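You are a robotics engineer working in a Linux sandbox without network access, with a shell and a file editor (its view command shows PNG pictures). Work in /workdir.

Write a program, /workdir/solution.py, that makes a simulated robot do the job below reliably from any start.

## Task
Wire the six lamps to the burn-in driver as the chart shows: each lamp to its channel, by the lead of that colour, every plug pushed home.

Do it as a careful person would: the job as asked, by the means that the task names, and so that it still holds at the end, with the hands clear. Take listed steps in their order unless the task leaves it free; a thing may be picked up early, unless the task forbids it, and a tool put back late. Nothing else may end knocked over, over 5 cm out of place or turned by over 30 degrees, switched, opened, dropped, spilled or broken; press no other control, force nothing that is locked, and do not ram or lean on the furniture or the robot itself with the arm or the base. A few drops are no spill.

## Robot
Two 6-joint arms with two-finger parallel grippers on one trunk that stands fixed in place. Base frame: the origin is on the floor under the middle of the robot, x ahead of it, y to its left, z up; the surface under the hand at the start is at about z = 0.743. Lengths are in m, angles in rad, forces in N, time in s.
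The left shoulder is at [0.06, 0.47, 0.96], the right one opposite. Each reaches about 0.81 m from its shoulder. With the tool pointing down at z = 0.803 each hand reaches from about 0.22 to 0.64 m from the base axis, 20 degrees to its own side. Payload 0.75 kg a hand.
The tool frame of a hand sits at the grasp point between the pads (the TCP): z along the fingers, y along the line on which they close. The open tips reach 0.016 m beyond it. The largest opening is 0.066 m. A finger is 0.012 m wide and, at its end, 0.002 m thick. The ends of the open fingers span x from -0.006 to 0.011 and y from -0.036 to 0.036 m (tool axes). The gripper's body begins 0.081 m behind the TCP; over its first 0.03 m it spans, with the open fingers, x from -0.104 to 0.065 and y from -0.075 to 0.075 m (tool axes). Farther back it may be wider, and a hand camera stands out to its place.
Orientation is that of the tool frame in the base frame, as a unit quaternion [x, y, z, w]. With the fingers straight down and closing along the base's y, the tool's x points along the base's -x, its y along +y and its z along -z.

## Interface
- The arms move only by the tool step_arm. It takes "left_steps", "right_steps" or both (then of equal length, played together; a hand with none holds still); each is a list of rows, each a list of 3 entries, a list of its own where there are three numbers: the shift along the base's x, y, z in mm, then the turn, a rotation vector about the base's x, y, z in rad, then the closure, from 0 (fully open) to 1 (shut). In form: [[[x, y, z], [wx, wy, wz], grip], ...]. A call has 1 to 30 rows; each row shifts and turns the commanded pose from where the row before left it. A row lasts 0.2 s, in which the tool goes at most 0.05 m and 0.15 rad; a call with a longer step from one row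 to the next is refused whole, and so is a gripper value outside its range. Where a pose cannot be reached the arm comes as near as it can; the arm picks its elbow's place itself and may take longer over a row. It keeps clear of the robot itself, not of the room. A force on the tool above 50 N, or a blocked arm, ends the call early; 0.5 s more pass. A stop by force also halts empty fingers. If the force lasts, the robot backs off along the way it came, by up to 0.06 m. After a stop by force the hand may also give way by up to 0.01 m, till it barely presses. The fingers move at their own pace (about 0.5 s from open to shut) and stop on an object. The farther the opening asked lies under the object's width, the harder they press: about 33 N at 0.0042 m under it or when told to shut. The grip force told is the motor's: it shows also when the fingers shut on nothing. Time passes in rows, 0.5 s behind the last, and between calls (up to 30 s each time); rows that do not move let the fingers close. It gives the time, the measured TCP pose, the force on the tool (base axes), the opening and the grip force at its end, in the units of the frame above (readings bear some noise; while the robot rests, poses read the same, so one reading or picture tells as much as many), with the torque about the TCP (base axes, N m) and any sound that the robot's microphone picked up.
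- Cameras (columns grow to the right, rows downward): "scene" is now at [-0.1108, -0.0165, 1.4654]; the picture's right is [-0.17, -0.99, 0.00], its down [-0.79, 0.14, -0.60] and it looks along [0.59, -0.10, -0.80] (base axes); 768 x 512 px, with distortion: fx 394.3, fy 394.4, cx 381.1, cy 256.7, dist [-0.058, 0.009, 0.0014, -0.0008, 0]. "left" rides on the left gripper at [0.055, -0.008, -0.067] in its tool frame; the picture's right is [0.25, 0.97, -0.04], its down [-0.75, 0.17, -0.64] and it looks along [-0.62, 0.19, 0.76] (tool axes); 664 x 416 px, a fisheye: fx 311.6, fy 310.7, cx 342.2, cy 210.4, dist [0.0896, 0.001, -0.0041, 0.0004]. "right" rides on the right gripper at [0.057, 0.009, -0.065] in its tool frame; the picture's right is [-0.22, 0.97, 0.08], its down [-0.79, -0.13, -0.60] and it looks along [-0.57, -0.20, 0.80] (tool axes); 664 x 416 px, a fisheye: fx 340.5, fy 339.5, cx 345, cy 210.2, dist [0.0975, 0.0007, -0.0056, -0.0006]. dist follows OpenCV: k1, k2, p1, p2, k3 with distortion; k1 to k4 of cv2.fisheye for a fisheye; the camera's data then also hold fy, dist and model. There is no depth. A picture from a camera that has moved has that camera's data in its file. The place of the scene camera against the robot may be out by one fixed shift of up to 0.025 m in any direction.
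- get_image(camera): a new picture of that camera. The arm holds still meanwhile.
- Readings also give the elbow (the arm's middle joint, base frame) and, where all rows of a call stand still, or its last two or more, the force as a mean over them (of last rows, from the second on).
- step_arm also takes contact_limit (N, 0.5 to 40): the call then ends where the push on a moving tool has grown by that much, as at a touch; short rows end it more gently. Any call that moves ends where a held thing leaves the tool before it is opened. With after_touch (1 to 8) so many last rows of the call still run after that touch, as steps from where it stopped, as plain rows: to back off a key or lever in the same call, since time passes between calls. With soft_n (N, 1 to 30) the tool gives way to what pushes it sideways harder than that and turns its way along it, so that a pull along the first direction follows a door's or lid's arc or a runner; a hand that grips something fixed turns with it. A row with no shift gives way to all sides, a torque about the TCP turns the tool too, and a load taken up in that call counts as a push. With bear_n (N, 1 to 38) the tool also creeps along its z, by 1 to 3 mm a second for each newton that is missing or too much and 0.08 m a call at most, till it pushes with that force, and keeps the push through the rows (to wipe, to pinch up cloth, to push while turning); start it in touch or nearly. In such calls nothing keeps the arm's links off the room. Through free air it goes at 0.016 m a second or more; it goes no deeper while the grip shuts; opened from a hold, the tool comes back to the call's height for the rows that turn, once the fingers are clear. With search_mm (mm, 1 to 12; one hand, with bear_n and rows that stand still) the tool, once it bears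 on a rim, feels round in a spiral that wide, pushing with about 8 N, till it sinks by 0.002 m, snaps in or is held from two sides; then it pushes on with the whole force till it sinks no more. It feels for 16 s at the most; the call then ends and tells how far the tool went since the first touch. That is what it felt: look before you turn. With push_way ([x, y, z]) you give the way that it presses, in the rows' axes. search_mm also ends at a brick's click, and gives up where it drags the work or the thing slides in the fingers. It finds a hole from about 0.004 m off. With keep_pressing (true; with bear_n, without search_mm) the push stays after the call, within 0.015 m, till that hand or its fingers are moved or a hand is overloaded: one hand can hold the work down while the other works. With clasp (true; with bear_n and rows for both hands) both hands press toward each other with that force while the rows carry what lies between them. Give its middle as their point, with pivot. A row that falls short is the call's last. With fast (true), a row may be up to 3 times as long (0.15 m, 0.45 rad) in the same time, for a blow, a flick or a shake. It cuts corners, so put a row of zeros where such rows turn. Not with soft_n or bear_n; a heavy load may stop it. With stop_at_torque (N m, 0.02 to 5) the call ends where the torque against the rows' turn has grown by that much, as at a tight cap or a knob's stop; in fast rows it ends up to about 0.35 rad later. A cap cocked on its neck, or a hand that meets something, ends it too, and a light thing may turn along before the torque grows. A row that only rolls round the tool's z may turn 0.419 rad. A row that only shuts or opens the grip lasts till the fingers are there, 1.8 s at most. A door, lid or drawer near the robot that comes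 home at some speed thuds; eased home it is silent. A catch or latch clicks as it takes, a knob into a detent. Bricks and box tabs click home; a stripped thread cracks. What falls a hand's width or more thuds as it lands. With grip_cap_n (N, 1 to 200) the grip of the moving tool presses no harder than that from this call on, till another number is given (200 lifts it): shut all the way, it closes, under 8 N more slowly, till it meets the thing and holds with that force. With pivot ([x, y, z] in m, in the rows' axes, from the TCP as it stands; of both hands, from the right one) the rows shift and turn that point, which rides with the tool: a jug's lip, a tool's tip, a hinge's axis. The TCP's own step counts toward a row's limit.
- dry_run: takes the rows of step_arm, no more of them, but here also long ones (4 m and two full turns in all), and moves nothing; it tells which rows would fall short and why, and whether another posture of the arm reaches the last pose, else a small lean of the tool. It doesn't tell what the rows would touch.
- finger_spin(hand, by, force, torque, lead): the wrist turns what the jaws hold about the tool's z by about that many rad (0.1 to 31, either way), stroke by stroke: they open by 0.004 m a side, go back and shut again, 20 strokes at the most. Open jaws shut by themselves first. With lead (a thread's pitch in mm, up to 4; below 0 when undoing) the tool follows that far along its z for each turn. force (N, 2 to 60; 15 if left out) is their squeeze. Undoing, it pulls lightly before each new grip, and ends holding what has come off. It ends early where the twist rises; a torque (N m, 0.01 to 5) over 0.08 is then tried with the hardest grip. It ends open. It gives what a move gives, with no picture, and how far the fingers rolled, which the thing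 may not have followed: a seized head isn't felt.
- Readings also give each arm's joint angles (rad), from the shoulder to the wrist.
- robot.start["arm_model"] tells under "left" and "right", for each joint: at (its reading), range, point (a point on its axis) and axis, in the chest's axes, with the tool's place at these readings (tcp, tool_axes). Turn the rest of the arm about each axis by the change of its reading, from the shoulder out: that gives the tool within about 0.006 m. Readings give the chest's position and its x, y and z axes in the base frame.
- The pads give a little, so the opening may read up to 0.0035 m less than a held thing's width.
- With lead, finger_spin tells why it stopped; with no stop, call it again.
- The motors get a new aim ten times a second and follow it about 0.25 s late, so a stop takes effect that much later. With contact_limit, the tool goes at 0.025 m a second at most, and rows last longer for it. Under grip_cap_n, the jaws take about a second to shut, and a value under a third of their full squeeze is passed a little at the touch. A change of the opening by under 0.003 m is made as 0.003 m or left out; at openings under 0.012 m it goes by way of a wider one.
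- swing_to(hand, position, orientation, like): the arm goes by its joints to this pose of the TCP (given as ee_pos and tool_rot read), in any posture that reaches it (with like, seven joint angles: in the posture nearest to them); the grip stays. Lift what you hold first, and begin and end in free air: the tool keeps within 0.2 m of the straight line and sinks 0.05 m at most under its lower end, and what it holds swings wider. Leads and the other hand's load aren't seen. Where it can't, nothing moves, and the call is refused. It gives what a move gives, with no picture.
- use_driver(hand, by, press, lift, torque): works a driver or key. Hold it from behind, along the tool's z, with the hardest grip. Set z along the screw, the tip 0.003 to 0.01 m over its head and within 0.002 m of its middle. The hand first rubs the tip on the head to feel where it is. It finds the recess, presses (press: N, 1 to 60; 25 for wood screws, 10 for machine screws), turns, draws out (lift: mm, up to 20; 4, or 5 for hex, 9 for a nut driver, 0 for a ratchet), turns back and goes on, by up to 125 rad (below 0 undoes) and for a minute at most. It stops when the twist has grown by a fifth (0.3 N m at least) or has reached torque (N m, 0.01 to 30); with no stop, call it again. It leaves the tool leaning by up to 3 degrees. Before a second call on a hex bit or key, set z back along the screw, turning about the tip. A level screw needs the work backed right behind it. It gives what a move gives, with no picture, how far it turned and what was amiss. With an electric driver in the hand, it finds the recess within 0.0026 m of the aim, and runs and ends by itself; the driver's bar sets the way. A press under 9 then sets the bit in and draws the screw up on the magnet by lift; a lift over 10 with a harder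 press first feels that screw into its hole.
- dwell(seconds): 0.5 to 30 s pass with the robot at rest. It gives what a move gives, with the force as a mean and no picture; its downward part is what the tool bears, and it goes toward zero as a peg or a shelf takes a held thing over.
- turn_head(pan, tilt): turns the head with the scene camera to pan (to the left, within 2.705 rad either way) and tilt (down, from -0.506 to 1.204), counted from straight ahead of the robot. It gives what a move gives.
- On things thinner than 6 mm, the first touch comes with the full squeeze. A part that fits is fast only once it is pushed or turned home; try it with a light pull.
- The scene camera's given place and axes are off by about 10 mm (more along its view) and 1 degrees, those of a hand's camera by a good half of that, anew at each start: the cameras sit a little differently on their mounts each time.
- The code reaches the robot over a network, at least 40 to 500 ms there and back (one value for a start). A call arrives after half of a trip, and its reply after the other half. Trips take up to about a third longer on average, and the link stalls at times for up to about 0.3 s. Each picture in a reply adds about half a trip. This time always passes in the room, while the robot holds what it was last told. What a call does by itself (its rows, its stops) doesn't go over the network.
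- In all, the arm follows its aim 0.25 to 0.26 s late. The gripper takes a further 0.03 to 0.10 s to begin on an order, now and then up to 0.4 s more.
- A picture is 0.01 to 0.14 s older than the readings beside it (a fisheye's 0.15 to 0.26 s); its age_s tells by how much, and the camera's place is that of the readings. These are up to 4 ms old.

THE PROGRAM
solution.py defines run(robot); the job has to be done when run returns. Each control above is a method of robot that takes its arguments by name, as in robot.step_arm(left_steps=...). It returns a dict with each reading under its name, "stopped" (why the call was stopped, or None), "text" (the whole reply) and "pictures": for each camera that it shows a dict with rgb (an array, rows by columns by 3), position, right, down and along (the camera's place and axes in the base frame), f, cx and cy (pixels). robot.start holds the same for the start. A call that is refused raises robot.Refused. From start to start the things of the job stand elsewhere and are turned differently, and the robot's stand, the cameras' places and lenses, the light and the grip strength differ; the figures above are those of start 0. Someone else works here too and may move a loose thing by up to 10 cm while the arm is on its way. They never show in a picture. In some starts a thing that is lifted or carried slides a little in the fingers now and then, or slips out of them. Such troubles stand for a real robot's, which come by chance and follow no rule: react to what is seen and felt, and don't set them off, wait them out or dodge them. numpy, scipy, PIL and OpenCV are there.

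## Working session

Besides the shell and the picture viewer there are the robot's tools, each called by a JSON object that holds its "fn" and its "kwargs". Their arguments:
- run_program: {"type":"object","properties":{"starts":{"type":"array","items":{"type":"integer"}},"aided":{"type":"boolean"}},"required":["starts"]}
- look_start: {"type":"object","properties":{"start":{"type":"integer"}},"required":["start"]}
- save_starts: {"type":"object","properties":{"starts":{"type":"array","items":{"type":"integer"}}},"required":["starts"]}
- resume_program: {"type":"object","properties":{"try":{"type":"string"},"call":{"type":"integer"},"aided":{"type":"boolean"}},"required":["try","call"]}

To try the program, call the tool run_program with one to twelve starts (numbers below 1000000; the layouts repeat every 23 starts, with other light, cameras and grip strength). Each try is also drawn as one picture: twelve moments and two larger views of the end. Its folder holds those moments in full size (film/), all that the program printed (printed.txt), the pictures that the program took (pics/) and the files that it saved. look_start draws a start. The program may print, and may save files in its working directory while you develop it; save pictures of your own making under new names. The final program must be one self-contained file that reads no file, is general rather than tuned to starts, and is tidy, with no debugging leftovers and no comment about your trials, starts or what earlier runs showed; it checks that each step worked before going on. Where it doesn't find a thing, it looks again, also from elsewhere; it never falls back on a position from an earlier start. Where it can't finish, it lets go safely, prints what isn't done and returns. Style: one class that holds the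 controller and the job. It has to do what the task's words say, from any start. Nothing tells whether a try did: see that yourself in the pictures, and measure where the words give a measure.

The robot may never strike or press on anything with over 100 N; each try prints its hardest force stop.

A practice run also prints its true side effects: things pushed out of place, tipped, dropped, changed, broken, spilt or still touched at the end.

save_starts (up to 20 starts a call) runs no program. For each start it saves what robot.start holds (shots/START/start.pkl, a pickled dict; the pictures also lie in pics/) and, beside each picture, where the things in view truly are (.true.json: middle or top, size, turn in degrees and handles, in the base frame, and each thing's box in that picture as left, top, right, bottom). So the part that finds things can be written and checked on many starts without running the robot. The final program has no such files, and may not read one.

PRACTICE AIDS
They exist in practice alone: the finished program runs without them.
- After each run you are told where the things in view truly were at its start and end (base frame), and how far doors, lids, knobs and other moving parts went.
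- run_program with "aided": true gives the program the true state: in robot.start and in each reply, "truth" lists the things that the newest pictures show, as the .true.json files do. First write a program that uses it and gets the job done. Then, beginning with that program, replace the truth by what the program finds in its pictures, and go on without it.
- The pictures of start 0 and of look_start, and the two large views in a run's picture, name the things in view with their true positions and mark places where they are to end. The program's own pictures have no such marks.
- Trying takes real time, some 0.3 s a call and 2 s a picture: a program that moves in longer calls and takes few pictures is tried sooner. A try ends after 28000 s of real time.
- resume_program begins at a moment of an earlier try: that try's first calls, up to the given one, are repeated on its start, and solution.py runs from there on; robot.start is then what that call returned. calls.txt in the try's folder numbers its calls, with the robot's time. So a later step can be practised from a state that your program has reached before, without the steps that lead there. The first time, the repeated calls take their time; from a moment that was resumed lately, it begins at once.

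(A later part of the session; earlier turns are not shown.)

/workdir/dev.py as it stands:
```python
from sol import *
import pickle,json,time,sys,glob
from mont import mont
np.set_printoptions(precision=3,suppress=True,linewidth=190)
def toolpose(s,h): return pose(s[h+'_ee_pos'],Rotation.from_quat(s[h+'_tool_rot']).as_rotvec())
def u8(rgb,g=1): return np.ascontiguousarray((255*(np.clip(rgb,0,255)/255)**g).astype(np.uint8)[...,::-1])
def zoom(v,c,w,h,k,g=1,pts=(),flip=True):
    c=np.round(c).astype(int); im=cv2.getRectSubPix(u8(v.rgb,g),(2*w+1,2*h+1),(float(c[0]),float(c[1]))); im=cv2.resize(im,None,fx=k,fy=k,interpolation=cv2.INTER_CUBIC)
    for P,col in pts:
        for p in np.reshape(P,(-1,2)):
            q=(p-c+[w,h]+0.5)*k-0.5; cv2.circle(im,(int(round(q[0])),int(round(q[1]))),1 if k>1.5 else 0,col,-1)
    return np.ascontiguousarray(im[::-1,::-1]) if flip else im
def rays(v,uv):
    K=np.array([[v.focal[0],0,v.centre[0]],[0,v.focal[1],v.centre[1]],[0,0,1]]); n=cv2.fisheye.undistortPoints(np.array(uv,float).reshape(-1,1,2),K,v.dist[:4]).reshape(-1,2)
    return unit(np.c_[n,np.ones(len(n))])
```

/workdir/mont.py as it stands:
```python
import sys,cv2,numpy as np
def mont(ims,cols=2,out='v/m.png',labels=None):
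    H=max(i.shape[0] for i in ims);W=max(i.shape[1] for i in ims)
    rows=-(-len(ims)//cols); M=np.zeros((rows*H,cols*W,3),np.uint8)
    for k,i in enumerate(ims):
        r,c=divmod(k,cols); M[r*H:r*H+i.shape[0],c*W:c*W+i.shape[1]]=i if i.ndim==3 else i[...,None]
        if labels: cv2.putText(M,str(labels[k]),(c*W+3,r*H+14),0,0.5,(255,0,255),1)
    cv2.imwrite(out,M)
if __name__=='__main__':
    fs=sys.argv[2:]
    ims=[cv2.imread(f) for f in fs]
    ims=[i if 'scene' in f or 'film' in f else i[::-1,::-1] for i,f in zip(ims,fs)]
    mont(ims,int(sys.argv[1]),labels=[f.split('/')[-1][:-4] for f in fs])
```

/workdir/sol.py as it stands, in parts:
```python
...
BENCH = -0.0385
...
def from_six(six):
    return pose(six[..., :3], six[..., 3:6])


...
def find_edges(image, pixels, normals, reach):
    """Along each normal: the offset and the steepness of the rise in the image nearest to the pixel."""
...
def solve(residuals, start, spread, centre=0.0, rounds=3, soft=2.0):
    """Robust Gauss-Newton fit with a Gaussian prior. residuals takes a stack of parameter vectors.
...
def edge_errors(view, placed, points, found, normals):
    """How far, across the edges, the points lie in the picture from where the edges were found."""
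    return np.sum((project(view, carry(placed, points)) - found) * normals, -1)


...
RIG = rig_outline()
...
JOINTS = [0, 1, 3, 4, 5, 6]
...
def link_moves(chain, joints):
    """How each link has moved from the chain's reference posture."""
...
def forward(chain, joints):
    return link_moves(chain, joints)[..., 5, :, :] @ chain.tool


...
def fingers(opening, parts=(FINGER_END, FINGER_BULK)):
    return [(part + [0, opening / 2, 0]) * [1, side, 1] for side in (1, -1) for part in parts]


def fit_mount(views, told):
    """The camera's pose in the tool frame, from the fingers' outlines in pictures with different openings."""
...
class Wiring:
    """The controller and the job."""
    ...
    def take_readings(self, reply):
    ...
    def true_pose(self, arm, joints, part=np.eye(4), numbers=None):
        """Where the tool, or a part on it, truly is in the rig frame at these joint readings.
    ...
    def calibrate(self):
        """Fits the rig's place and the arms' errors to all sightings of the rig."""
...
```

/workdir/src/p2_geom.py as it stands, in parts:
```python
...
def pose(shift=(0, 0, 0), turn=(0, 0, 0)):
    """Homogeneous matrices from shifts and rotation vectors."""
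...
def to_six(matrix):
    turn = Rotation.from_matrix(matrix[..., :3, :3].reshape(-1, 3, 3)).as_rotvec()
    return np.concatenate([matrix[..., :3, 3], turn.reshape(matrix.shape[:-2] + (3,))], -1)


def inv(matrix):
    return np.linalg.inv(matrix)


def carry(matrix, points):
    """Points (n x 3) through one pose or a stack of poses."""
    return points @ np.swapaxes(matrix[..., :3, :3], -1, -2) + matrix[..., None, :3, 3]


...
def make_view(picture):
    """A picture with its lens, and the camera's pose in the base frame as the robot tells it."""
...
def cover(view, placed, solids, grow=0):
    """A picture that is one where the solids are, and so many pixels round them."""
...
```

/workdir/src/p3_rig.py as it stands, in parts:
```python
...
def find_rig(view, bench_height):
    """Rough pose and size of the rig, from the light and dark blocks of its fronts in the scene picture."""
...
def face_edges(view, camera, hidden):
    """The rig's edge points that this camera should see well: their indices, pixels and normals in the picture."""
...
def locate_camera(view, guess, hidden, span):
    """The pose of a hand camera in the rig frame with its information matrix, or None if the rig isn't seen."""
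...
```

View /workdir/v/m.png

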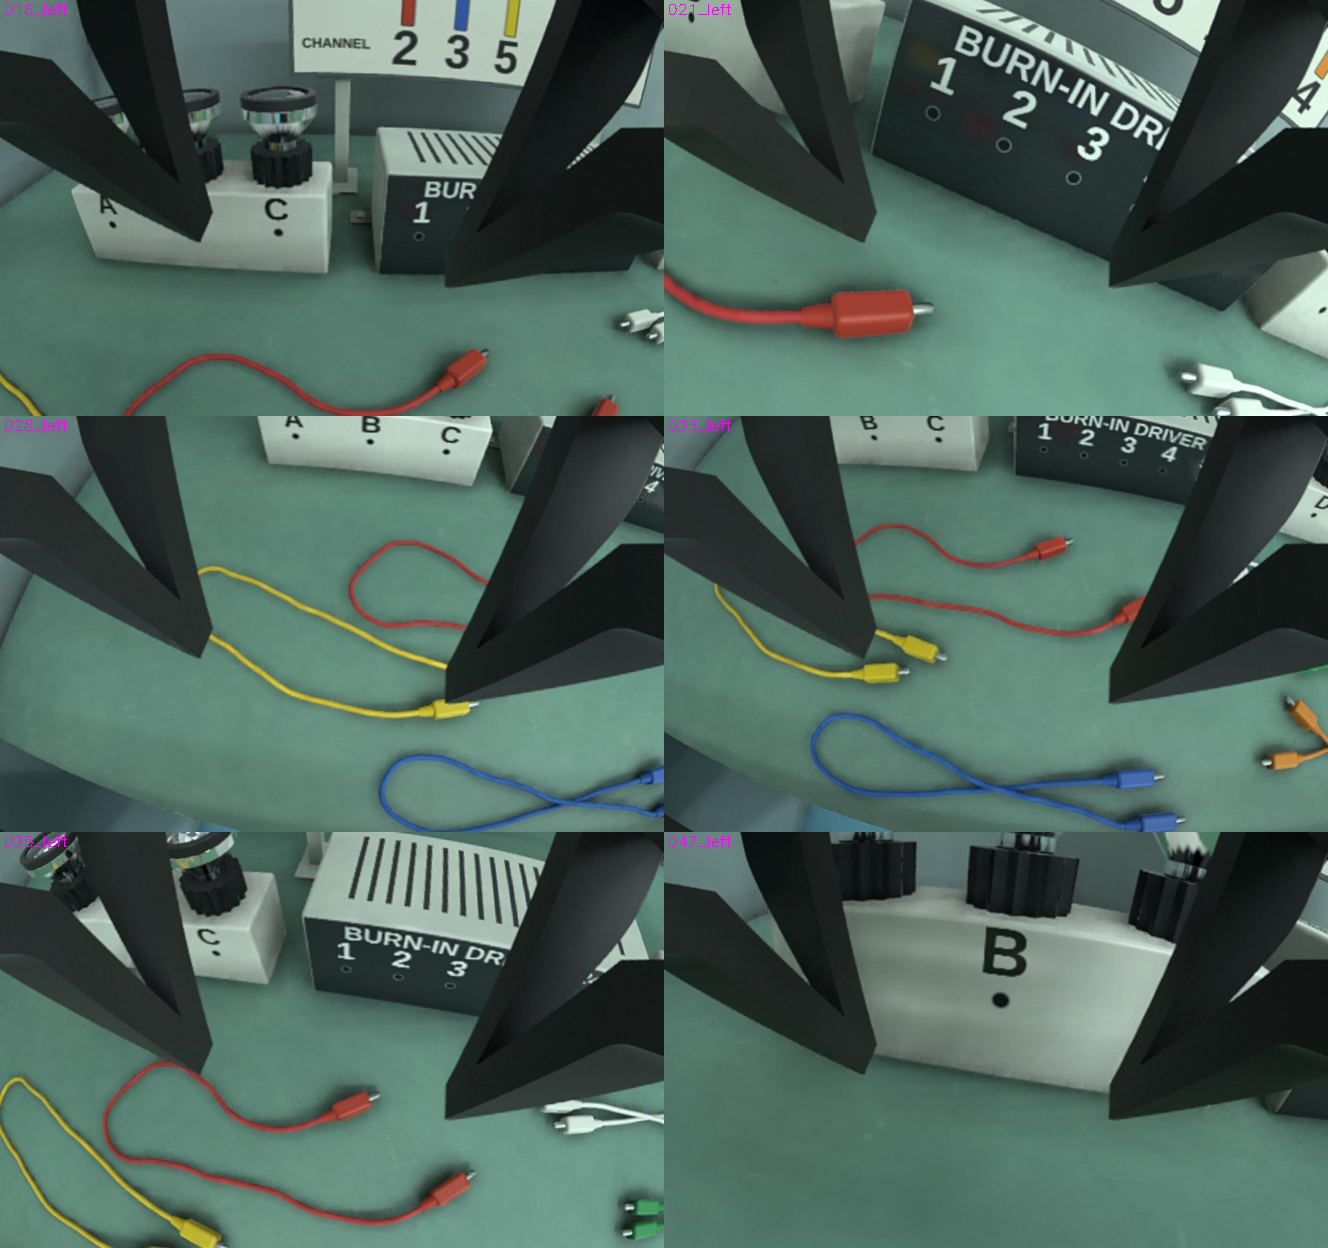

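```bash
cd /workdir && cat >> dev.py <<'EOF'
def load(run):
    f=open(f'runs/{run}/rec.pkl','rb'); out=[]
    while True:
        try: out.append(pickle.load(f))
        except EOFError: return out
class Fake:
    def __init__(s,start): s.start=start
def views_of(run):
    """[(call, hand, view)] with joints/opening attached"""
    L=load(run); j=Wiring(Fake(L[0][2])); out=[]; hist={a.name:[a.joints] for a in j.arms}
    for n,(name,k,r) in enumerate(L[1:],1):
        if name=='get_image':
            c=k['camera']; v=make_view(r['pictures'][c]); v.call=n; v.hand=c
            if c!='scene':
                a=j.arms[c=='right']; v.joints=a.joints; v.opening=a.opening; v.state=j.state
            out.append(v)
        elif 'left_ee_pos' in r: j.take_readings(r)
    return L,j,out
EOF
cat > t5.py <<'EOF'
from dev import *
run=sys.argv[1]
L,j,V=views_of(run)
s,rig=find_rig(V[0],0.743); j.expected[:5]=j.numbers[:5]=rig; print(s,rig)
ims=[];out=[]
for a in j.arms:
    W=[v for v in V if v.hand==a.name]
    told=inv(forward(a.chain,W[2].joints))@W[2].told
    a.mount,n=fit_mount(W[:3],told); print(a.name,n,to_six(inv(told)@a.mount)*1000)
    for v in W[3:]:
        hid=cover(v,inv(a.mount),fingers(v.opening),4)
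        g=j.true_pose(a,v.joints,a.mount)
        s=locate_camera(v,g,hid,0.05)
        if s is None: print(v.call,None); continue
        s2=locate_camera(v,s.camera,hid,0.019) or s
        s3=locate_camera(v,s2.camera,hid,0.019) or s2
        print(v.call,s.marks,round(s.share,2),s3.marks,round(s3.share,2),to_six(inv(s.camera)@s3.camera)*1000,np.sqrt(np.diag(inv(s3.information)))*1000)
        out.append((a.index,v.call,v.joints,s3,a.mount))
        a.sightings.append((v.joints,s3.camera,np.linalg.cholesky(inv(inv(s3.information)+np.diag(np.repeat([0.002,0.01],3)**2))).T)); j.calibrate()
        i,px,_=face_edges(v,s3.camera,hid)
        im=u8(v.rgb)
        for p in px: im[int(round(p[1])),int(round(p[0]))]=(0,0,255)
        ims.append(im[::-1,::-1])
pickle.dump((out,j.numbers),open(f'reg_{run}.pkl','wb'))
mont(ims[:6],2)
EOF
python3 t5.py 006_start3; python3 t5.py 006_start8
```

```text
0.875408411026001 [ 0.562 -0.005  0.783 -0.052  1.036]
left 661 [-4.99   3.175  0.652  2.375 -1.734 -2.626]
13 111 0.62 150 0.85 [ 1.297 -1.543 -0.547 -7.395 -5.46  -6.527] [0.513 0.893 0.335 3.615 1.948 0.74 ]
15 171 0.99 170 0.99 [ 0.02  -0.023  0.003 -0.123 -0.102 -0.002] [0.502 0.617 0.157 3.365 2.63  0.618]
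17 180 0.99 180 0.99 [-0.001 -0.011  0.002 -0.063  0.012  0.017] [0.35  0.554 0.164 3.161 1.903 0.758]
19 259 0.84 259 0.84 [-0.039 -0.058 -0.002 -0.168  0.189  0.137] [0.887 1.184 0.364 3.696 3.759 2.816]
21 155 1.0 155 1.0 [ 0.137 -0.053 -0.01  -0.109 -0.471 -0.097] [2.428 1.718 0.697 4.641 8.362 3.03 ]
23 169 1.0 169 1.0 [ 0.009 -0.021  0.023 -0.075 -0.042 -0.017] [2.784 1.559 0.874 4.771 6.695 3.903]
25 227 1.0 226 0.99 [0.001 0.004 0.006 0.009 0.005 0.002] [1.085 0.667 0.277 2.595 3.879 1.251]
27 245 0.75 245 0.75 [ 0.04  -0.028 -0.004 -0.071 -0.071  0.051] [1.005 1.188 0.689 3.783 2.4   1.29 ]
29 212 0.85 213 0.86 [ 0.04   0.009 -0.007  0.047 -0.136  0.056] [0.884 0.695 0.275 2.808 3.24  0.912]
34 66 0.99 66 0.99 [ 0.019 -0.016 -0.01  -0.109 -0.13  -0.025] [ 1.007  1.674  0.611 10.799  7.467  1.348]
39 88 1.0 88 1.0 [ 0.012 -0.03  -0.01  -0.193 -0.086 -0.017] [1.034 1.154 0.396 7.498 7.742 1.255]
44 86 1.0 86 1.0 [ 0.01  -0.004 -0.005 -0.022 -0.088 -0.008] [0.624 0.548 0.233 3.63  4.728 0.795]
right 691 [-2.481 -4.199  0.656  9.411 11.807 -6.93 ]
55 202 0.74 201 0.74 [ 0.005  0.004  0.001  0.018 -0.023 -0.002] [0.428 0.652 0.262 2.611 1.703 0.697]
57 138 1.0 138 1.0 [-0.019 -0.012 -0.007 -0.07   0.1    0.018] [0.899 0.603 0.182 3.289 4.91  0.791]
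59 211 0.96 211 0.96 [-0.003 -0.011  0.002 -0.067  0.017  0.009] [0.319 0.444 0.177 2.836 2.032 0.572]
61 288 0.77 288 0.77 [-0.002  0.007 -0.002  0.027  0.013  0.022] [0.32  0.728 0.289 2.899 1.319 2.03 ]
63 138 1.0 138 1.0 [ 0.085  0.04  -0.007  0.08  -0.285 -0.103] [2.844 1.647 0.606 4.071 9.543 3.982]
65 134 1.0 134 1.0 [ 0.112 -0.17  -0.03  -0.356 -0.306  0.3  ] [3.245 2.37  1.408 5.605 8.26  5.845]
67 187 1.0 187 1.0 [-0.006  0.002 -0.001  0.01   0.016 -0.01 ] [1.174 0.771 0.377 2.794 4.295 1.734]
69 161 0.83 160 0.82 [-0.169  0.072  0.058  0.109  0.467 -0.269] [1.73  1.678 0.98  4.676 4.747 3.014]
71 168 0.8 166 0.79 [-0.045 -0.006  0.003 -0.03   0.166 -0.016] [1.395 0.663 0.263 2.654 5.19  1.488]
76 59 0.95 59 0.95 [ 0.028 -0.002 -0.008 -0.014 -0.215 -0.024] [ 1.417  2.035  0.567 12.774 10.032  2.422]
81 87 0.99 87 0.99 [ 0.007  0.014  0.002  0.1   -0.046  0.018] [0.961 0.631 0.18  4.182 6.896 1.314]
86 90 0.99 90 0.99 [ 0.022  0.01  -0.002  0.055 -0.171 -0.031] [0.865 0.531 0.18  3.295 6.489 1.172]
0.8179795742034912 [0.566 0.204 0.782 0.07  1.025]
left 643 [ 2.401  3.742  9.695  4.97  10.675  0.831]
13 225 0.61 226 0.62 [-0.003  0.028  0.002  0.114  0.009  0.016] [0.378 0.72  0.197 2.875 1.475 0.856]
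15 102 0.89 102 0.89 [ 0.017 -0.015 -0.001 -0.09  -0.095 -0.008] [0.864 0.713 0.306 4.206 5.555 0.888]
17 123 0.7 123 0.6 [ 11.184  -7.596  -2.842 -38.862 -74.087  10.632] [0.832 0.897 0.354 5.269 5.464 0.832]
19 155 0.69 155 0.69 [ 0.003  0.01  -0.006  0.033 -0.009 -0.004] [1.329 2.185 1.002 6.707 5.725 4.91 ]
21 108 0.52 111 0.53 [-1.961  1.36  -0.564  3.593  7.605  2.429] [ 2.742  1.967  0.878  5.479 10.016  4.182]
23 None
25 124 0.54 124 0.54 [ 1.582 -0.319  0.016 -1.424 -6.214  1.558] [1.365 0.863 0.334 3.927 5.26  1.603]
27 264 0.61 263 0.61 [-0.012  0.007  0.003  0.009  0.035 -0.019] [0.864 1.284 0.784 4.192 2.263 1.493]
29 205 0.79 206 0.8 [ 0.049 -0.028 -0.007 -0.099 -0.184  0.034] [1.312 0.904 0.38  3.512 4.833 1.55 ]
34 94 0.96 94 0.96 [-0.007  0.002 -0.001  0.02   0.047 -0.009] [0.594 0.446 0.211 3.143 4.371 0.893]
39 122 0.98 122 0.98 [-0.004 -0.013 -0.005 -0.084  0.017 -0.013] [0.47  0.436 0.162 3.077 3.404 0.892]
44 73 1.0 72 0.99 [-0.128 -0.046 -0.005 -0.315  0.946  0.079] [1.31  1.287 0.468 8.349 9.89  1.395]
right 588 [ 1.192  2.454  4.64  -6.218 -6.575 -3.497]
55 138 1.0 138 1.0 [-0.075 -0.042 -0.038 -0.175  0.297  0.066] [2.084 1.193 0.74  4.655 7.931 1.683]
57 136 0.99 136 0.99 [-0.001  0.002  0.001  0.016  0.009  0.007] [0.838 0.645 0.281 3.605 4.633 0.894]
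59 169 0.57 169 0.57 [ 0.001 -0.003 -0.003 -0.021 -0.003 -0.001] [0.536 0.448 0.157 2.689 3.142 0.687]
61 153 0.7 153 0.62 [ 2.451 -0.858  0.295 -2.828 -9.587 -0.843] [1.663 1.347 0.379 4.316 6.628 3.371]
63 62 1.0 62 1.0 [ 0.028 -0.66  -0.238 -1.899 -0.274  1.275] [ 4.319 13.016  4.594 37.74  15.791 24.927]
65 None
67 None
69 217 1.0 217 1.0 [ 0.031 -0.002  0.002 -0.007 -0.083  0.022] [2.576 1.513 0.705 4.417 6.551 3.193]
71 138 1.0 138 1.0 [-0.032  0.052  0.016  0.195  0.126 -0.002] [2.403 1.051 0.666 4.012 9.121 1.904]
76 57 0.92 57 0.92 [ 0.028  0.025  0.025  0.169 -0.209 -0.057] [ 1.232  2.174  1.111 14.352  8.929  2.482]
81 128 0.96 128 0.96 [ 0.002 -0.004 -0.    -0.027 -0.009  0.003] [0.529 0.592 0.287 4.005 3.839 0.703]
86 130 0.96 130 0.96 [-0.001 -0.001  0.001 -0.006  0.006  0.005] [0.473 0.622 0.281 4.207 3.516 0.682]
```

View /workdir/v/m.png

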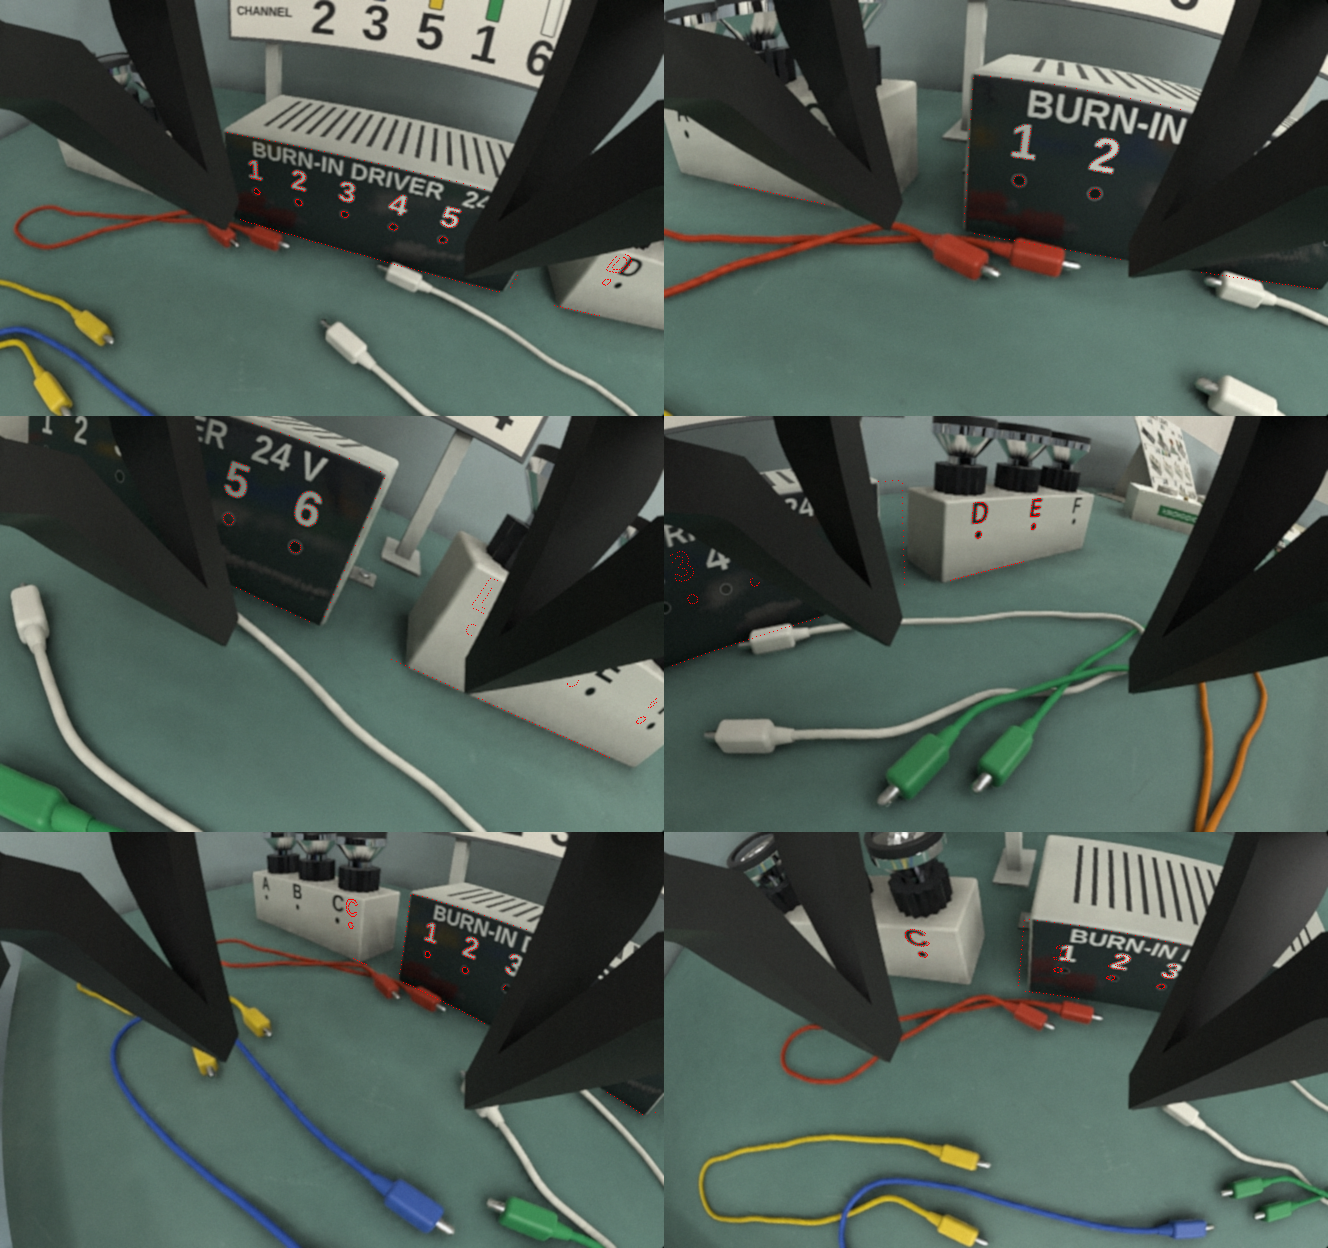

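```bash
cd /workdir && cat > t6.py <<'EOF'
from dev import *
import sol
from scipy.optimize import least_squares
run=sys.argv[1]
L,j,V=views_of(run)
reg,numbers=pickle.load(open(f'reg_{run}.pkl','rb'))
j.numbers=numbers; print(numbers[:5])
P0=RIG.points.copy(); box=np.where(P0[:,1]>0.15,0,np.where(P0[:,1]<-0.15,2,1)); C=np.array([[0,.2776,BENCH],[0,0,BENCH],[0,-.2776,BENCH]])
def pts(b):  # b: 2x4 dx dy dsize yaw
    b=np.vstack([b[:4],np.zeros(4),b[4:]]); d=(P0-C[box])*(1+b[box,2:3]); d[:,0]-=b[box,3]*d[:,1]
    return C[box]+np.c_[b[box,:2],np.zeros(len(box))]+d
e=0.275/numbers[4]-0.2776
b=np.array([0,e,0,0,0,-e,0,0.])
cams={c:s.camera for _,c,_,s,_ in reg}; mounts={i:m for i,_,_,_,m in reg}
for it in range(2):
    RIG.points=pts(b); D=[]
    for a in j.arms:
        a.mount=mounts[a.index]
        for v in [v for v in V if v.hand==a.name][3:]:
            hid=cover(v,inv(a.mount),fingers(v.opening),4)
            g=cams.get(v.call,j.true_pose(a,v.joints,a.mount))
            s=locate_camera(v,g,hid,0.04 if it==0 else 0.019)
            if s is None: print(v.call,None); continue
            s=locate_camera(v,s.camera,hid,0.019) or s; cams[v.call]=s.camera
            i,px,n=face_edges(v,s.camera,hid); o,st=find_edges(v.grey,px,n,2); k=RIG.kinds[i]; ok=st>np.where(k=='label',9,3)
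            D.append((v,s.camera,i[ok],(px+o[:,None]*n)[ok],n[ok],np.select([k=='foot',k=='rim'],[.6,1],.3)[ok],a.index))
            if it: print(v.call,s.marks,round(s.share,2),end='; ')
    def res(x):
        P=pts(x[:8]); return np.hstack([edge_errors(v,inv(c@from_six(x[8+6*m:14+6*m])),P[i],f,n)/w for m,(v,c,i,f,n,w,_) in enumerate(D)])
    r=least_squares(res,np.r_[b,np.zeros(6*len(D))],loss='soft_l1',x_scale=0.001,max_nfev=8); b=r.x[:8]
    for m,d in enumerate(D): cams[d[0].call]=d[1]@from_six(r.x[8+6*m:14+6*m])
    print('\nboxes',b*1000,np.sqrt(np.diag(np.linalg.pinv(r.jac.T@r.jac)))[:8]*1000,np.median(np.abs(r.fun)))
RIG.points=pts(b); out=[]
for v,c,i,f,n,w,ai in D:
    x,info,_=solve(lambda xs: edge_errors(v,inv(cams[v.call]@from_six(xs)),RIG.points[i],f,n)/w,np.zeros(6),np.ones(6))
    out.append((ai,v.call,v.joints,cams[v.call]@from_six(x),info,mounts[ai]))
pickle.dump((out,numbers),open(f'reg2_{run}.pkl','wb'))
EOF
python3 t6.py 006_start3; python3 t6.py 006_start8; python3 - <<'EOF'
import json,glob
for s in (0,3,8):
    t=json.load(open(glob.glob(f'/workdir/shots/{s}/**/*scene.true.json',recursive=True)[0]))
    print(s,str(t)[:700])
EOF
```

```text
[ 0.564 -0.004  0.789 -0.059  1.01 ]

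boxes [-0.848  3.81   9.116  0.72  -0.386 -4.323  1.096  1.955] [0.217 0.471 2.398 1.239 0.212 0.291 1.412 1.278] 0.4544487830523023
13 131 0.74; 15 168 0.98; 17 179 1.0; 19 259 0.84; 21 155 1.0; 23 168 1.0; 25 227 1.0; 27 254 0.78; 29 221 0.89; 34 66 0.99; 39 88 1.0; 44 86 1.0; 55 247 0.89; 57 138 1.0; 59 211 0.96; 61 319 0.86; 63 138 1.0; 65 134 1.0; 67 187 1.0; 69 154 0.79; 71 190 0.91; 76 59 0.95; 81 87 0.99; 86 90 0.99; 
boxes [-0.913  6.534 11.217  0.572 -0.637 -5.807  4.078  0.959] [0.213 0.294 1.94  1.233 0.201 0.207 1.222 1.23 ] 0.44235366854781044
[0.542 0.192 0.783 0.089 0.96 ]
23 None
65 None
67 None

boxes [ -1.677  17.233   0.491   0.04   -1.411 -17.627   2.535  -1.963] [0.275 0.543 2.888 1.703 0.221 0.268 1.273 1.197] 0.612064722655732
13 291 0.78; 15 107 0.94; 17 168 0.94; 19 150 0.75; 21 176 0.84; 23 320 0.82; 25 197 0.83; 27 316 0.77; 29 205 0.79; 34 94 0.96; 39 123 0.99; 44 71 0.97; 55 138 1.0; 57 137 0.99; 59 279 0.9; 61 207 0.95; 63 62 1.0; 65 None
67 None
69 217 1.0; 71 138 1.0; 76 57 0.92; 81 130 0.97; 86 133 0.99; 
boxes [ -1.838  19.894   9.066   0.584  -1.416 -19.036   3.646  -1.054] [0.233 0.341 2.237 1.421 0.197 0.205 1.142 1.108] 0.6128414027681703
0 {'time_s': 0.0, 'things': [{'name': 'red lead', 'centre': [0.458, 0.192, 0.747], 'corners': [[0.516, 0.115, 0.75], [0.424, 0.285, 0.749], [0.39, 0.269, 0.751], [0.464, 0.058, 0.75]], 'top_z': 0.751, 'box': [200, 235, 302, 291]}, {'name': 'red plug', 'centre': [0.452, 0.041, 0.75], 'size': [0.013, 0.013, 0.047], 'yaw': 112.0, 'tilt': 90, 'foot_top_z': [0.743, 0.756], 'box': [302, 247, 320, 257]}, {'name': 'red plug', 'centre': [0.514, 0.093, 0.75], 'size': [0.013, 0.013, 0.047], 'yaw': -128.0, 'tilt': 90, 'foot_top_z': [0.743, 0.756], 'box': [277, 231, 297, 238]}, {'name': 'blue lead', 'centre': [0.354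, 0.136, 0.746], 'corners': [[0.402, 0.226, 0.745], [0.369, 0.238, 0.745], [0.293, 0.028, 0.
3 {'time_s': 0.0, 'things': [{'name': 'red lead', 'centre': [0.426, 0.172, 0.744], 'corners': [[0.403, 0.022, 0.748], [0.474, 0.251, 0.744], [0.41, 0.269, 0.744], [0.403, 0.022, 0.748]], 'top_z': 0.748, 'box': [319, 289, 413, 330]}, {'name': 'red plug', 'centre': [0.416, 0.005, 0.748], 'size': [0.013, 0.013, 0.046], 'yaw': 82.0, 'tilt': 90, 'foot_top_z': [0.742, 0.754], 'box': [413, 319, 428, 328]}, {'name': 'red plug', 'centre': [0.467, 0.079, 0.748], 'size': [0.013, 0.013, 0.046], 'yaw': -126.0, 'tilt': 90, 'foot_top_z': [0.742, 0.754], 'box': [387, 299, 403, 306]}, {'name': 'blue lead', 'centre': [0.269, 0.133, 0.745], 'corners': [[0.295, 0.231, 0.744], [0.262, 0.237, 0.744], [0.25, 0.005, 
8 {'time_s': 0.0, 'things': [{'name': 'red lead', 'centre': [0.471, 0.41, 0.744], 'corners': [[0.525, 0.288, 0.747], [0.44, 0.51, 0.743], [0.411, 0.497, 0.743], [0.525, 0.288, 0.747]], 'top_z': 0.75, 'box': [341, 247, 425, 264]}, {'name': 'red plug', 'centre': [0.511, 0.303, 0.748], 'size': [0.012, 0.012, 0.044], 'yaw': -104.0, 'tilt': 87, 'foot_top_z': [0.741, 0.755], 'box': [412, 252, 425, 261]}, {'name': 'red plug', 'centre': [0.524, 0.268, 0.747], 'size': [0.012, 0.012, 0.044], 'yaw': -63.0, 'tilt': 90, 'foot_top_z': [0.741, 0.753], 'box': [425, 255, 439, 262]}, {'name': 'blue lead', 'centre': [0.333, 0.29, 0.744], 'corners': [[0.377, 0.176, 0.747], [0.348, 0.382, 0.745], [0.292, 0.375, 0.
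```

```bash
cd /workdir && cat > t7.py <<'EOF'
from dev import *
from scipy.optimize import least_squares
for run,size in (('006_start3',0.969),('006_start8',0.9256)):
    L,j,V=views_of(run)
    out,numbers=pickle.load(open(f'reg2_{run}.pkl','rb'))
    # last direction of each joint
    jj=Wiring(Fake(L[0][2])); dirs={}; d=[np.zeros(6),np.zeros(6)]
    for n,(name,k,r) in enumerate(L[1:],1):
        if 'left_ee_pos' in r:
            old=[a.joints for a in jj.arms]; jj.take_readings(r)
            d=[np.clip(d[a.index]+(a.joints-old[a.index])/0.005,-1,1) for a in jj.arms]
        dirs[n]=d
    def lev(ch,q,com):
        m=link_moves(ch,q); p=(m[...,:3,:3]@ch.points[...,None])[...,0]+m[...,:3,3]; ax=(m[...,:3,:3]@ch.axes[...,None])[...,0]
        c=carry(forward(ch,q),np.array([com]))
        return -np.cross(ax,c-p)[...,2]
    for name,use in (('off',[1,0,0,0]),('off+sag',[1,1,0,0]),('off+sag+gsign',[1,1,1,0]),('off+sag+dir',[1,1,0,1]),('all',[1,1,1,1])):
        sp=np.r_[[.02]*6,[.05*use[1]+1e-6]*6,[.01*use[2]+1e-6]*6,[.01*use[3]+1e-6]*6,[.003]*3,[.05]*3]; sp=np.r_[.03,.03,.015,.02,sp,sp]
        def errs(x):
            E=[]
            for ai,c,q,cam,info,mount in out:
                a=j.arms[ai]; o=x[4+30*ai:34+30*ai]; g=lev(a.chain,q,[0.0,0,-0.11])
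                qq=q+o[:6]+o[6:12]*g+o[12:18]*np.tanh(g/0.005)+o[18:24]*dirs[c][ai]
                T=inv(pose(numbers[:3]+x[:3],[0,0,numbers[3]+x[3]]))@forward(a.chain,qq)@from_six(o[24:])@mount; T[:3,3]/=size
                E.append(to_six(inv(cam)@T))
            return np.array(E)
        W=np.array([np.linalg.cholesky(inv(2*inv(o[4])+np.diag(np.repeat([.0005,.003],3)**2))).T for o in out])
        r=least_squares(lambda x: np.r_[(W@errs(x*sp)[...,None]).ravel(),x],np.zeros(64),max_nfev=6); x=r.x*sp
        print(run,name,round(2*r.cost,1),'rms',np.sqrt((errs(x)**2).mean(0))*1000)
        if name in('all','off+sag'):
            print(numbers[:4]+x[:4],'bench',numbers[2]+x[2]+BENCH*size); print((x[4:].reshape(10,6)*1000).round(1))
        if name=='off+sag': print(np.c_[[o[1] for o in out],(errs(x)*1000).round(1)])
EOF
python3 t7.py
```

```text
006_start3 off 697.8 rms [ 1.44   2.292  2.165 12.082  6.952  6.773]
006_start3 off+sag 648.3 rms [ 1.518  2.282  2.185 10.88   6.251  6.509]
[ 0.561 -0.002  0.79  -0.061] bench 0.7525258623778126
[[  31.2   -7.5  -18.2 -105.7  -23.7   -4.6]
 [   0.    13.    40.4  -58.3 -142.3   -0.1]
 [   0.    -0.    -0.    -0.    -0.    -0. ]
 [  -0.    -0.     0.    -0.     0.     0. ]
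 [   0.7   -2.1   -1.1  -10.3  -10.7   28.6]
 [ -16.3  -12.1  -13.9   14.4    8.     9.4]
 [  -0.    19.1   32.3  -59.6  -73.1    0. ]
 [   0.    -0.    -0.    -0.    -0.    -0. ]
 [  -0.    -0.     0.    -0.    -0.    -0. ]
 [  -0.4    2.5   -0.9   12.4  -12.5   58.8]]
[[ 13.   -1.3   2.6   2.9   8.9   6.8  -1.9]
 [ 15.   -1.1   0.7   0.6   6.7   5.   -0.3]
 [ 17.   -2.1   0.6  -2.3   0.5   8.7  -4.7]
 [ 19.   -0.3   2.2  -4.2  -4.1  -4.7 -12.9]
 [ 21.   -2.7   4.3  -0.7  12.8   8.6  10.1]
 [ 23.    2.2   4.8  -1.    9.1  -6.1   7.9]
 [ 25.    1.6  -0.9   3.   -5.6  -2.7   3. ]
 [ 27.    1.9   1.4  -3.3   1.6  -7.3   5.8]
 [ 29.    2.1  -2.5   1.1  -9.4  -4.9   0.4]
 [ 34.   -0.5   1.6   1.9  20.3   5.1   5. ]
 [ 39.   -0.2   3.9   2.2  33.9   2.4   1.2]
 [ 44.    0.2  -0.3   0.    6.1   2.1  -2.9]
 [ 55.   -0.5   1.1   1.1   0.8   2.1  -0.2]
 [ 57.    0.8   0.7   0.9   5.   -3.5  -4.1]
 [ 59.    1.9   0.7  -2.3  12.5 -11.8   4.5]
 [ 61.    0.4   1.7  -3.8   0.   10.8  17.8]
 [ 63.    2.5   3.6  -1.5  11.8 -11.7 -12.4]
 [ 65.    1.3   3.3  -3.    4.3  -5.   -2.2]
 [ 67.   -1.    0.7   2.2  -6.2  -1.   -5. ]
 [ 69.   -1.2   3.2  -2.9   8.7   4.1  -4.2]
 [ 71.   -2.9  -1.3   1.6  -7.9   7.1  -3.2]
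 [ 76.   -1.1  -1.9   1.1  -9.7   3.4  -2. ]
 [ 81.    0.4  -0.3   0.8   5.6  -4.3  -3. ]
 [ 86.    0.    0.1   0.8   9.6   2.2   2.3]]
006_start3 off+sag+gsign 617.2 rms [ 1.461  2.261  2.193 10.153  5.456  6.907]
006_start3 off+sag+dir 527.9 rms [ 1.422  2.265  1.749 10.152  6.325  5.91 ]
006_start3 all 498.1 rms [1.365 2.256 1.775 9.401 5.805 6.241]
[ 0.563 -0.002  0.792 -0.061] bench 0.7545342787193832
[[  30.   -11.7  -16.6 -108.9  -26.    -4.3]
 [  -0.    37.6   29.7  -15.2  -22.8   -0. ]
 [  -0.    -2.9   -4.2   -3.8   -4.8   -0.5]
 [  -1.1   -2.1    1.8   -2.9    0.2   -0.9]
 [   1.2   -1.4   -3.1  -10.6   -7.4   27.1]
 [ -17.4  -13.4  -10.3   12.6    6.4    9.6]
 [   0.    37.2   12.6  -25.1  -41.6    0. ]
 [   0.    -3.4   -2.6   -3.6   -3.2    0. ]
 [  -0.9   -2.2   -0.7   -4.4   -1.6   -1.2]
 [  -0.4    2.6   -2.7   14.2   -9.7   60.2]]
006_start8 off 470.9 rms [1.668 2.803 1.142 9.467 9.167 9.446]
006_start8 off+sag 377.3 rms [1.445 2.685 0.969 8.746 9.59  8.597]
[0.55  0.19  0.791 0.084] bench 0.7549945902163832
[[-26.5 -26.  -18.9  33.    2.6   8.3]
 [  0.   18.3 104.7  -9.3 -98.8  -0. ]
 [ -0.   -0.    0.   -0.   -0.   -0. ]
 [ -0.   -0.    0.   -0.    0.   -0. ]
 [ -0.1  -6.1  -3.3  -1.7  -5.8 -51.9]
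 [  1.5 -14.6 -12.4 -18.9 -10.2  -0.4]
 [ -0.   -5.5  56.5 -19.2 -21.3   0. ]
 [ -0.   -0.   -0.   -0.   -0.   -0. ]
 [  0.   -0.    0.   -0.    0.    0. ]
 [ -0.1  -0.2   1.3   8.6  -7.2  -2.6]]
[[ 13.   -1.   -1.   -0.5  -1.2   8.6  -0.8]
 [ 15.   -0.4  -1.1  -1.1  -3.9   2.7  -0.8]
 [ 17.   -1.1   1.4  -1.6   8.2  14.9  -1.4]
 [ 19.    4.    9.7  -1.9  29.1 -31.2 -35.4]
 [ 21.   -0.1   3.9  -0.6   7.8  -6.4   7.5]
 [ 23.    1.9   0.6  -0.5   0.5  -9.1   3.8]
 [ 25.    0.7  -2.5   1.7  -8.5   0.    0.2]
 [ 27.   -1.3   2.4  -2.    6.7  -0.4  -1.1]
 [ 29.   -2.9  -1.3   1.3  -4.3  14.3  -5.6]
 [ 34.    0.   -0.6  -0.3  -1.7   6.1   8.2]
 [ 39.   -0.6   0.7   0.4   6.1   7.8   6.5]
 [ 44.    1.6   0.9   0.5   7.2 -12.1   1.5]
 [ 55.    0.2   0.1   0.2  -0.1  -2.3   1. ]
 [ 57.    0.7  -0.2   0.1   1.6  -3.3  -2.7]
 [ 59.    0.2  -0.3   0.    1.1  -0.9   0. ]
 [ 61.   -0.5   1.5  -0.3  -0.9   5.8   8.3]
 [ 63.   -1.8   3.3  -0.2  12.4   8.8  -7.7]
 [ 69.   -1.8   1.8  -0.9   3.9   4.5  -3.1]
 [ 71.   -1.6  -1.2   0.8  -8.6   0.7   1.9]
 [ 76.   -0.6  -2.8  -1.1 -11.    2.9  -1.7]
 [ 81.    0.2   0.1   0.1   3.5   0.2  -1.2]
 [ 86.    0.7   2.2   0.5   9.2  -4.6   0.4]]
006_start8 off+sag+gsign 367.9 rms [1.45  2.681 0.966 8.44  9.395 8.761]
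006_start8 off+sag+dir 344.2 rms [1.537 2.381 0.854 8.838 9.216 8.066]
006_start8 all 333.6 rms [1.527 2.384 0.86  8.564 9.128 8.228]
[0.55  0.19  0.792 0.084] bench 0.7564756122222658
[[-26.7 -24.1 -13.5  31.5   3.    8.4]
 [ -0.   30.3  88.2 -17.5 -29.5  -0. ]
 [  0.   -6.   -3.4  -1.9  -3.8  -0.2]
 [ -0.1  -1.2   0.3  -2.9  -1.   -0.5]
 [ -0.1  -6.2  -4.2  -2.1  -4.7 -52.5]
 [  1.6 -14.2  -6.6 -18.7 -10.7  -0.3]
 [ -0.    0.4  38.1 -15.3  11.1   0. ]
 [  0.   -3.6  -1.7  -2.3  -1.3   0.2]
 [  0.2  -0.3   1.2  -1.7   0.6   1. ]
 [ -0.4  -0.8   0.4  10.3  -6.3  -2.1]]
```

```bash
cd /workdir && sed -i 's/sp=np.r_\[.03,.03,.015,.02,sp,sp\]/sp=np.r_[.03,.03,.015,.02,sp,sp,0.05]/; s/T\[:3,3\]\/=size/T[:3,3]\/=size+x[-1]/; s/np.zeros(64)/np.zeros(65)/; s/x\[4:\].reshape/x[4:-1].reshape/; s/print(run,name,round/print(run,name,size+x[-1],round/; s/if name in(.all.,.off+sag.):/if name=="all":/; s/if name==.off+sag.: print/if name=="all": print/' t7.py && python3 t7.py
```

```text
006_start3 off 0.976631640074298 652.9 rms [ 1.691  2.417  2.001 11.702  7.537  6.626]
006_start3 off+sag 0.97541608709415 618.8 rms [ 1.73   2.385  2.021 10.702  6.809  6.408]
006_start3 off+sag+gsign 0.974918016657 592.3 rms [ 1.666  2.354  2.039 10.036  5.88   6.832]
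006_start3 off+sag+dir 0.9757067583046264 501.6 rms [1.579 2.304 1.632 9.945 6.809 5.894]
006_start3 all 0.9752432675754296 475.4 rms [1.512 2.291 1.663 9.243 6.084 6.265]
[ 0.565 -0.001  0.791 -0.061] bench 0.7535390848028982
[[  27.9  -11.6  -16.1 -109.4  -22.5   -4.6]
 [  -0.    40.8   10.9  -13.5  -19.8   -0.1]
 [   0.    -2.9   -4.    -3.7   -4.4   -0.5]
 [  -1.    -2.     2.4   -2.6    0.4   -0.7]
 [   1.9   -0.6   -2.7   -9.3   -7.5   28.5]
 [ -18.7  -14.2   -7.6   11.5   10.6    9.5]
 [  -0.    41.1  -15.   -22.   -30.7    0. ]
 [  -0.    -3.6   -1.9   -3.4   -3.    -0. ]
 [  -0.5   -1.7    0.2   -4.    -1.5   -1.4]
 [   0.1    2.    -1.9   12.5   -9.4   59.6]]
[[ 13.   -1.6   2.8   2.9   5.7   6.3  -4.6]
 [ 15.   -1.4   0.3  -0.4   3.9   2.5   4.2]
 [ 17.   -1.5   1.   -1.8  -3.9   5.5  -3.1]
 [ 19.    0.5   0.8  -3.    0.2  -3.1 -12.3]
 [ 21.   -2.4   2.5  -1.   11.9  11.1  10.3]
 [ 23.    1.4   4.6  -0.9  11.8  -3.    7.4]
 [ 25.    0.4  -0.8   1.6  -5.3  -5.3  -2.4]
 [ 27.    2.2   1.4  -1.2   4.1  -2.5   5.2]
 [ 29.    2.5  -3.7   0.8  -6.2  -6.5  -3.4]
 [ 34.   -1.    2.7   1.3  15.4   5.1   4.3]
 [ 39.   -0.1   4.1   2.3  28.9   1.3   4.1]
 [ 44.    0.3  -0.6   0.4   1.2   1.2  -0.3]
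 [ 55.    0.    1.3   0.7   0.2   2.    3.6]
 [ 57.    1.   -0.6   0.5   5.8  -7.1  -3.1]
 [ 59.    1.1   1.2  -1.8   8.   -5.8   1.3]
 [ 61.   -0.1   0.9  -2.7   0.3   8.1  15.9]
 [ 63.    2.4   2.4  -1.5  12.  -15.1 -12.1]
 [ 65.    2.1   3.6  -2.5   3.6  -8.   -1.8]
 [ 67.   -0.1   0.1   1.3  -2.7   0.1   0.7]
 [ 69.   -1.6   4.2  -2.5   8.    2.2  -4.8]
 [ 71.   -3.3  -2.3   1.6  -2.1   7.    0.8]
 [ 76.   -0.9  -1.7   0.6 -14.2   5.8  -5.2]
 [ 81.    0.8  -0.1   0.4   0.6  -0.8  -4.9]
 [ 86.   -0.3   0.4   0.9   4.3   5.3  -1.3]]
006_start8 off 0.9295132144203541 461.7 rms [1.475 2.861 1.142 9.265 9.155 9.425]
006_start8 off+sag 0.9246471253932075 376.9 rms [1.478 2.669 0.966 8.789 9.612 8.591]
006_start8 off+sag+gsign 0.9243302021927057 367.1 rms [1.489 2.662 0.96  8.493 9.434 8.758]
006_start8 off+sag+dir 0.9253010262686362 344.2 rms [1.546 2.378 0.853 8.845 9.226 8.063]
006_start8 all 0.9247559029597526 333.4 rms [1.553 2.376 0.855 8.579 9.167 8.221]
[0.55  0.19  0.792 0.084] bench 0.7566565480136207
[[-26.9 -24.6 -13.4  31.6   2.6   8.4]
 [  0.   29.9  92.8 -16.8 -29.3  -0. ]
 [  0.   -6.2  -3.3  -1.9  -3.9  -0.2]
 [ -0.1  -1.2   0.1  -3.   -1.1  -0.5]
 [ -0.1  -6.2  -4.3  -2.1  -4.9 -52.6]
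 [  2.4 -13.3  -7.4 -18.7 -11.   -0.3]
 [  0.   -0.7  38.9 -15.8  10.4   0. ]
 [  0.   -3.3  -1.8  -2.4  -1.2   0.2]
 [  0.1  -0.3   1.2  -1.7   0.6   1. ]
 [ -0.5  -0.8   0.3  10.7  -6.   -1.8]]
[[ 13.   -1.3  -1.   -0.9  -1.8   6.8  -2.8]
 [ 15.   -0.6  -1.2  -1.4  -4.8   1.9  -3. ]
 [ 17.   -1.1   1.4  -1.3   4.8  10.2   1.1]
 [ 19.    4.2   8.3  -1.7  30.5 -30.2 -33.1]
 [ 21.    0.3   3.   -0.1   7.   -4.    9.1]
 [ 23.    2.3   0.6  -0.    0.4  -6.    5.5]
 [ 25.    0.4  -2.4   1.2  -6.3  -0.4  -2.3]
 [ 27.   -1.2   2.7  -1.9   5.1   0.8   0. ]
 [ 29.   -3.3  -1.5   1.1  -0.8  14.6  -6.7]
 [ 34.    0.2  -0.4  -0.4  -3.5   7.4   6.2]
 [ 39.   -0.3   0.7   0.2   5.    8.2   5.6]
 [ 44.    1.6   1.    0.7   3.2 -16.2   3.7]
 [ 55.    0.1  -0.2  -0.1  -0.7  -2.9   2.1]
 [ 57.    1.1   0.2   0.   -0.4  -2.1  -1.6]
 [ 59.    0.1   0.1   0.2  -1.6   1.4  -1.9]
 [ 61.   -0.6   0.8  -0.2  -0.3   4.2   7.5]
 [ 63.   -2.    3.4  -0.7  12.9   7.6  -6.2]
 [ 69.   -2.    1.4  -0.4   5.1   2.5  -2.9]
 [ 71.   -1.4  -1.2   0.5  -6.2   3.    2.1]
 [ 76.   -0.4  -2.5  -1.  -12.6   1.8  -0.3]
 [ 81.    0.   -0.1   0.1   0.9   1.3  -3.2]
 [ 86.    0.5   1.4   0.3   9.1  -4.9  -0.8]]
```

```bash
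cd /workdir && cat > t8.py <<'EOF'
from dev import *
for run in ('006_start3','006_start8'):
    L,j,V=views_of(run)
    for a in j.arms:
        W=[v for v in V if v.hand==a.name]
        m0=inv(forward(a.chain,W[2].joints))@W[2].told
        print(a.name,np.array([np.abs(to_six(inv(forward(a.chain,v.joints)@m0)@v.told)).max() for v in W])*1000)
        print(np.array([v.joints-np.array(v.state[a.name+'_joint angles'])[JOINTS] for v in W]).std(0)*1000, np.array([v.joints-np.array(v.state[a.name+'_joint angles'])[JOINTS] for v in W]).mean(0)*1000)
    print(np.array([v.state['chest position'] for v in V if v.hand!='scene']).std(0))
print(L[0][2]['arm_model']['left'])
print(L[20][2]['text'])
EOF
python3 t8.py; cat runs/006_start3/pics/016_left.json
```

```text
left [1.597 1.398 0.    1.854 2.97  0.866 1.749 2.61  1.128 1.382 0.664 2.435 0.437 1.718 0.943]
[0.681 0.633 0.822 1.909 0.809 1.964] [ 0.049 -0.47   1.068 -0.546 -0.513  1.376]
right [1.043 0.527 0.    1.355 1.036 0.956 1.879 1.118 0.806 1.215 0.441 0.788 1.225 1.163 2.167]
[0.597 0.519 0.869 2.686 1.338 3.028] [-0.023  0.344 -0.484  0.066  0.042 -0.495]
[0. 0. 0.]
left [1.957 0.284 0.    3.053 1.814 1.744 2.502 2.598 0.873 1.256 1.316 1.4   2.131 3.269 1.692]
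[0.628 0.707 1.069 1.839 1.389 1.603] [-0.073 -0.428  0.692 -0.64  -0.317  0.89 ]
right [0.084 0.    0.    3.229 2.906 2.388 2.311 2.274 2.035 1.337 2.564 0.898 2.285 2.377 1.143]
[0.527 0.629 1.692 1.312 1.579 1.606] [ 0.354  0.442 -0.902 -0.119  0.699  0.034]
[0. 0. 0.]
{'at': [0.05271, -0.04468, 0.0, 1.43274, 0.00122, 1.76523, 0.05079], 'range': [[-3.05433, 3.05433], [-1.81514, 1.22173], [0.0, 0.0], [0.03491, 3.10669], [-3.05433, 3.05433], [-1.8326, 2.19911], [-3.05433, 3.05433]], 'point': [[0.06, 0.47, -0.048], [0.06, 0.47, 0.0], [0.06, 0.47, 0.0], [0.106, 0.4676, 0.3024], [0.3024, 0.4572, 0.3387], [0.4006, 0.452, 0.3569], [0.3994, 0.452, 0.2521]], 'axis': [[0.0, 0.0, -1.0], [0.0527, 0.9986, 0.0], [0.0, 0.0, 0.0], [0.0527, 0.9986, 0.0], [-0.982, 0.0518, -0.1817], [0.0529, 0.9986, -0.0012], [0.0118, 0.0005, 0.9999]], 'slides': [False, False, False, False, False, False, False], 'tcp': [0.3984, 0.4519, 0.1571], 'tool_axes': [[-0.9999, 0.0013, 0.011], [0.0013, 1.0, -0.0006], [-0.011, -0.0005, -0.9999]]}
clock: 36.5
left_ee_pos: [0.3575, 0.1776, 0.8468]
left_tool_rot: [-0.279, 0.946, 0.065, 0.155]
left_contact_force: [-0.7, 0.3, -8.9]
left_wrist_torque: [-0.21, -0.18, -0.22]
left_opening: 0.0655
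left_grasp_force: 0.1
left_joint angles: [0.935, 0.405, 0.0, 1.798, -0.403, 0.993, 1.74]
left_elbow: [0.1632, 0.3309, 1.2119]
right_ee_pos: [0.2711, -0.4004, 1.0454]
right_tool_rot: [-0.001, 1.0, 0.013, 0.0]
right_contact_force: [11.9, 5.7, 4.7]
right_wrist_torque: [0.02, -0.45, -0.06]
right_opening: 0.066
right_grasp_force: 0.0
right_joint angles: [0.297, -0.457, 0.0, 2.061, 0.024, 1.531, 0.293]
right_elbow: [-0.016, -0.493, 1.255]
left joints allow a turn about the tool's z of: [4.712, -1.222]
chest position: [-0.0001, 0.0, 0.96]
chest axes: [[1.0, 0.0, 0.0], [0.0, 1.0, 0.0], [0.0, 0.0, 1.0]]
head pan, tilt: [0.101, 0.801]
{"position": [0.3538, 0.1726, 0.9262], "right": [-0.0968, 0.9927, -0.0721], "down": [0.5599, 0.1141, 0.8207], "along": [0.8229, 0.0391, -0.5668], "f": 345.3, "cx": 321.4, "cy": 207.2, "fy": 344.2, "dist": [0.0824, -0.0043, -0.0074, -0.0002], "model": "fisheye", "age_s": 0.203}
```

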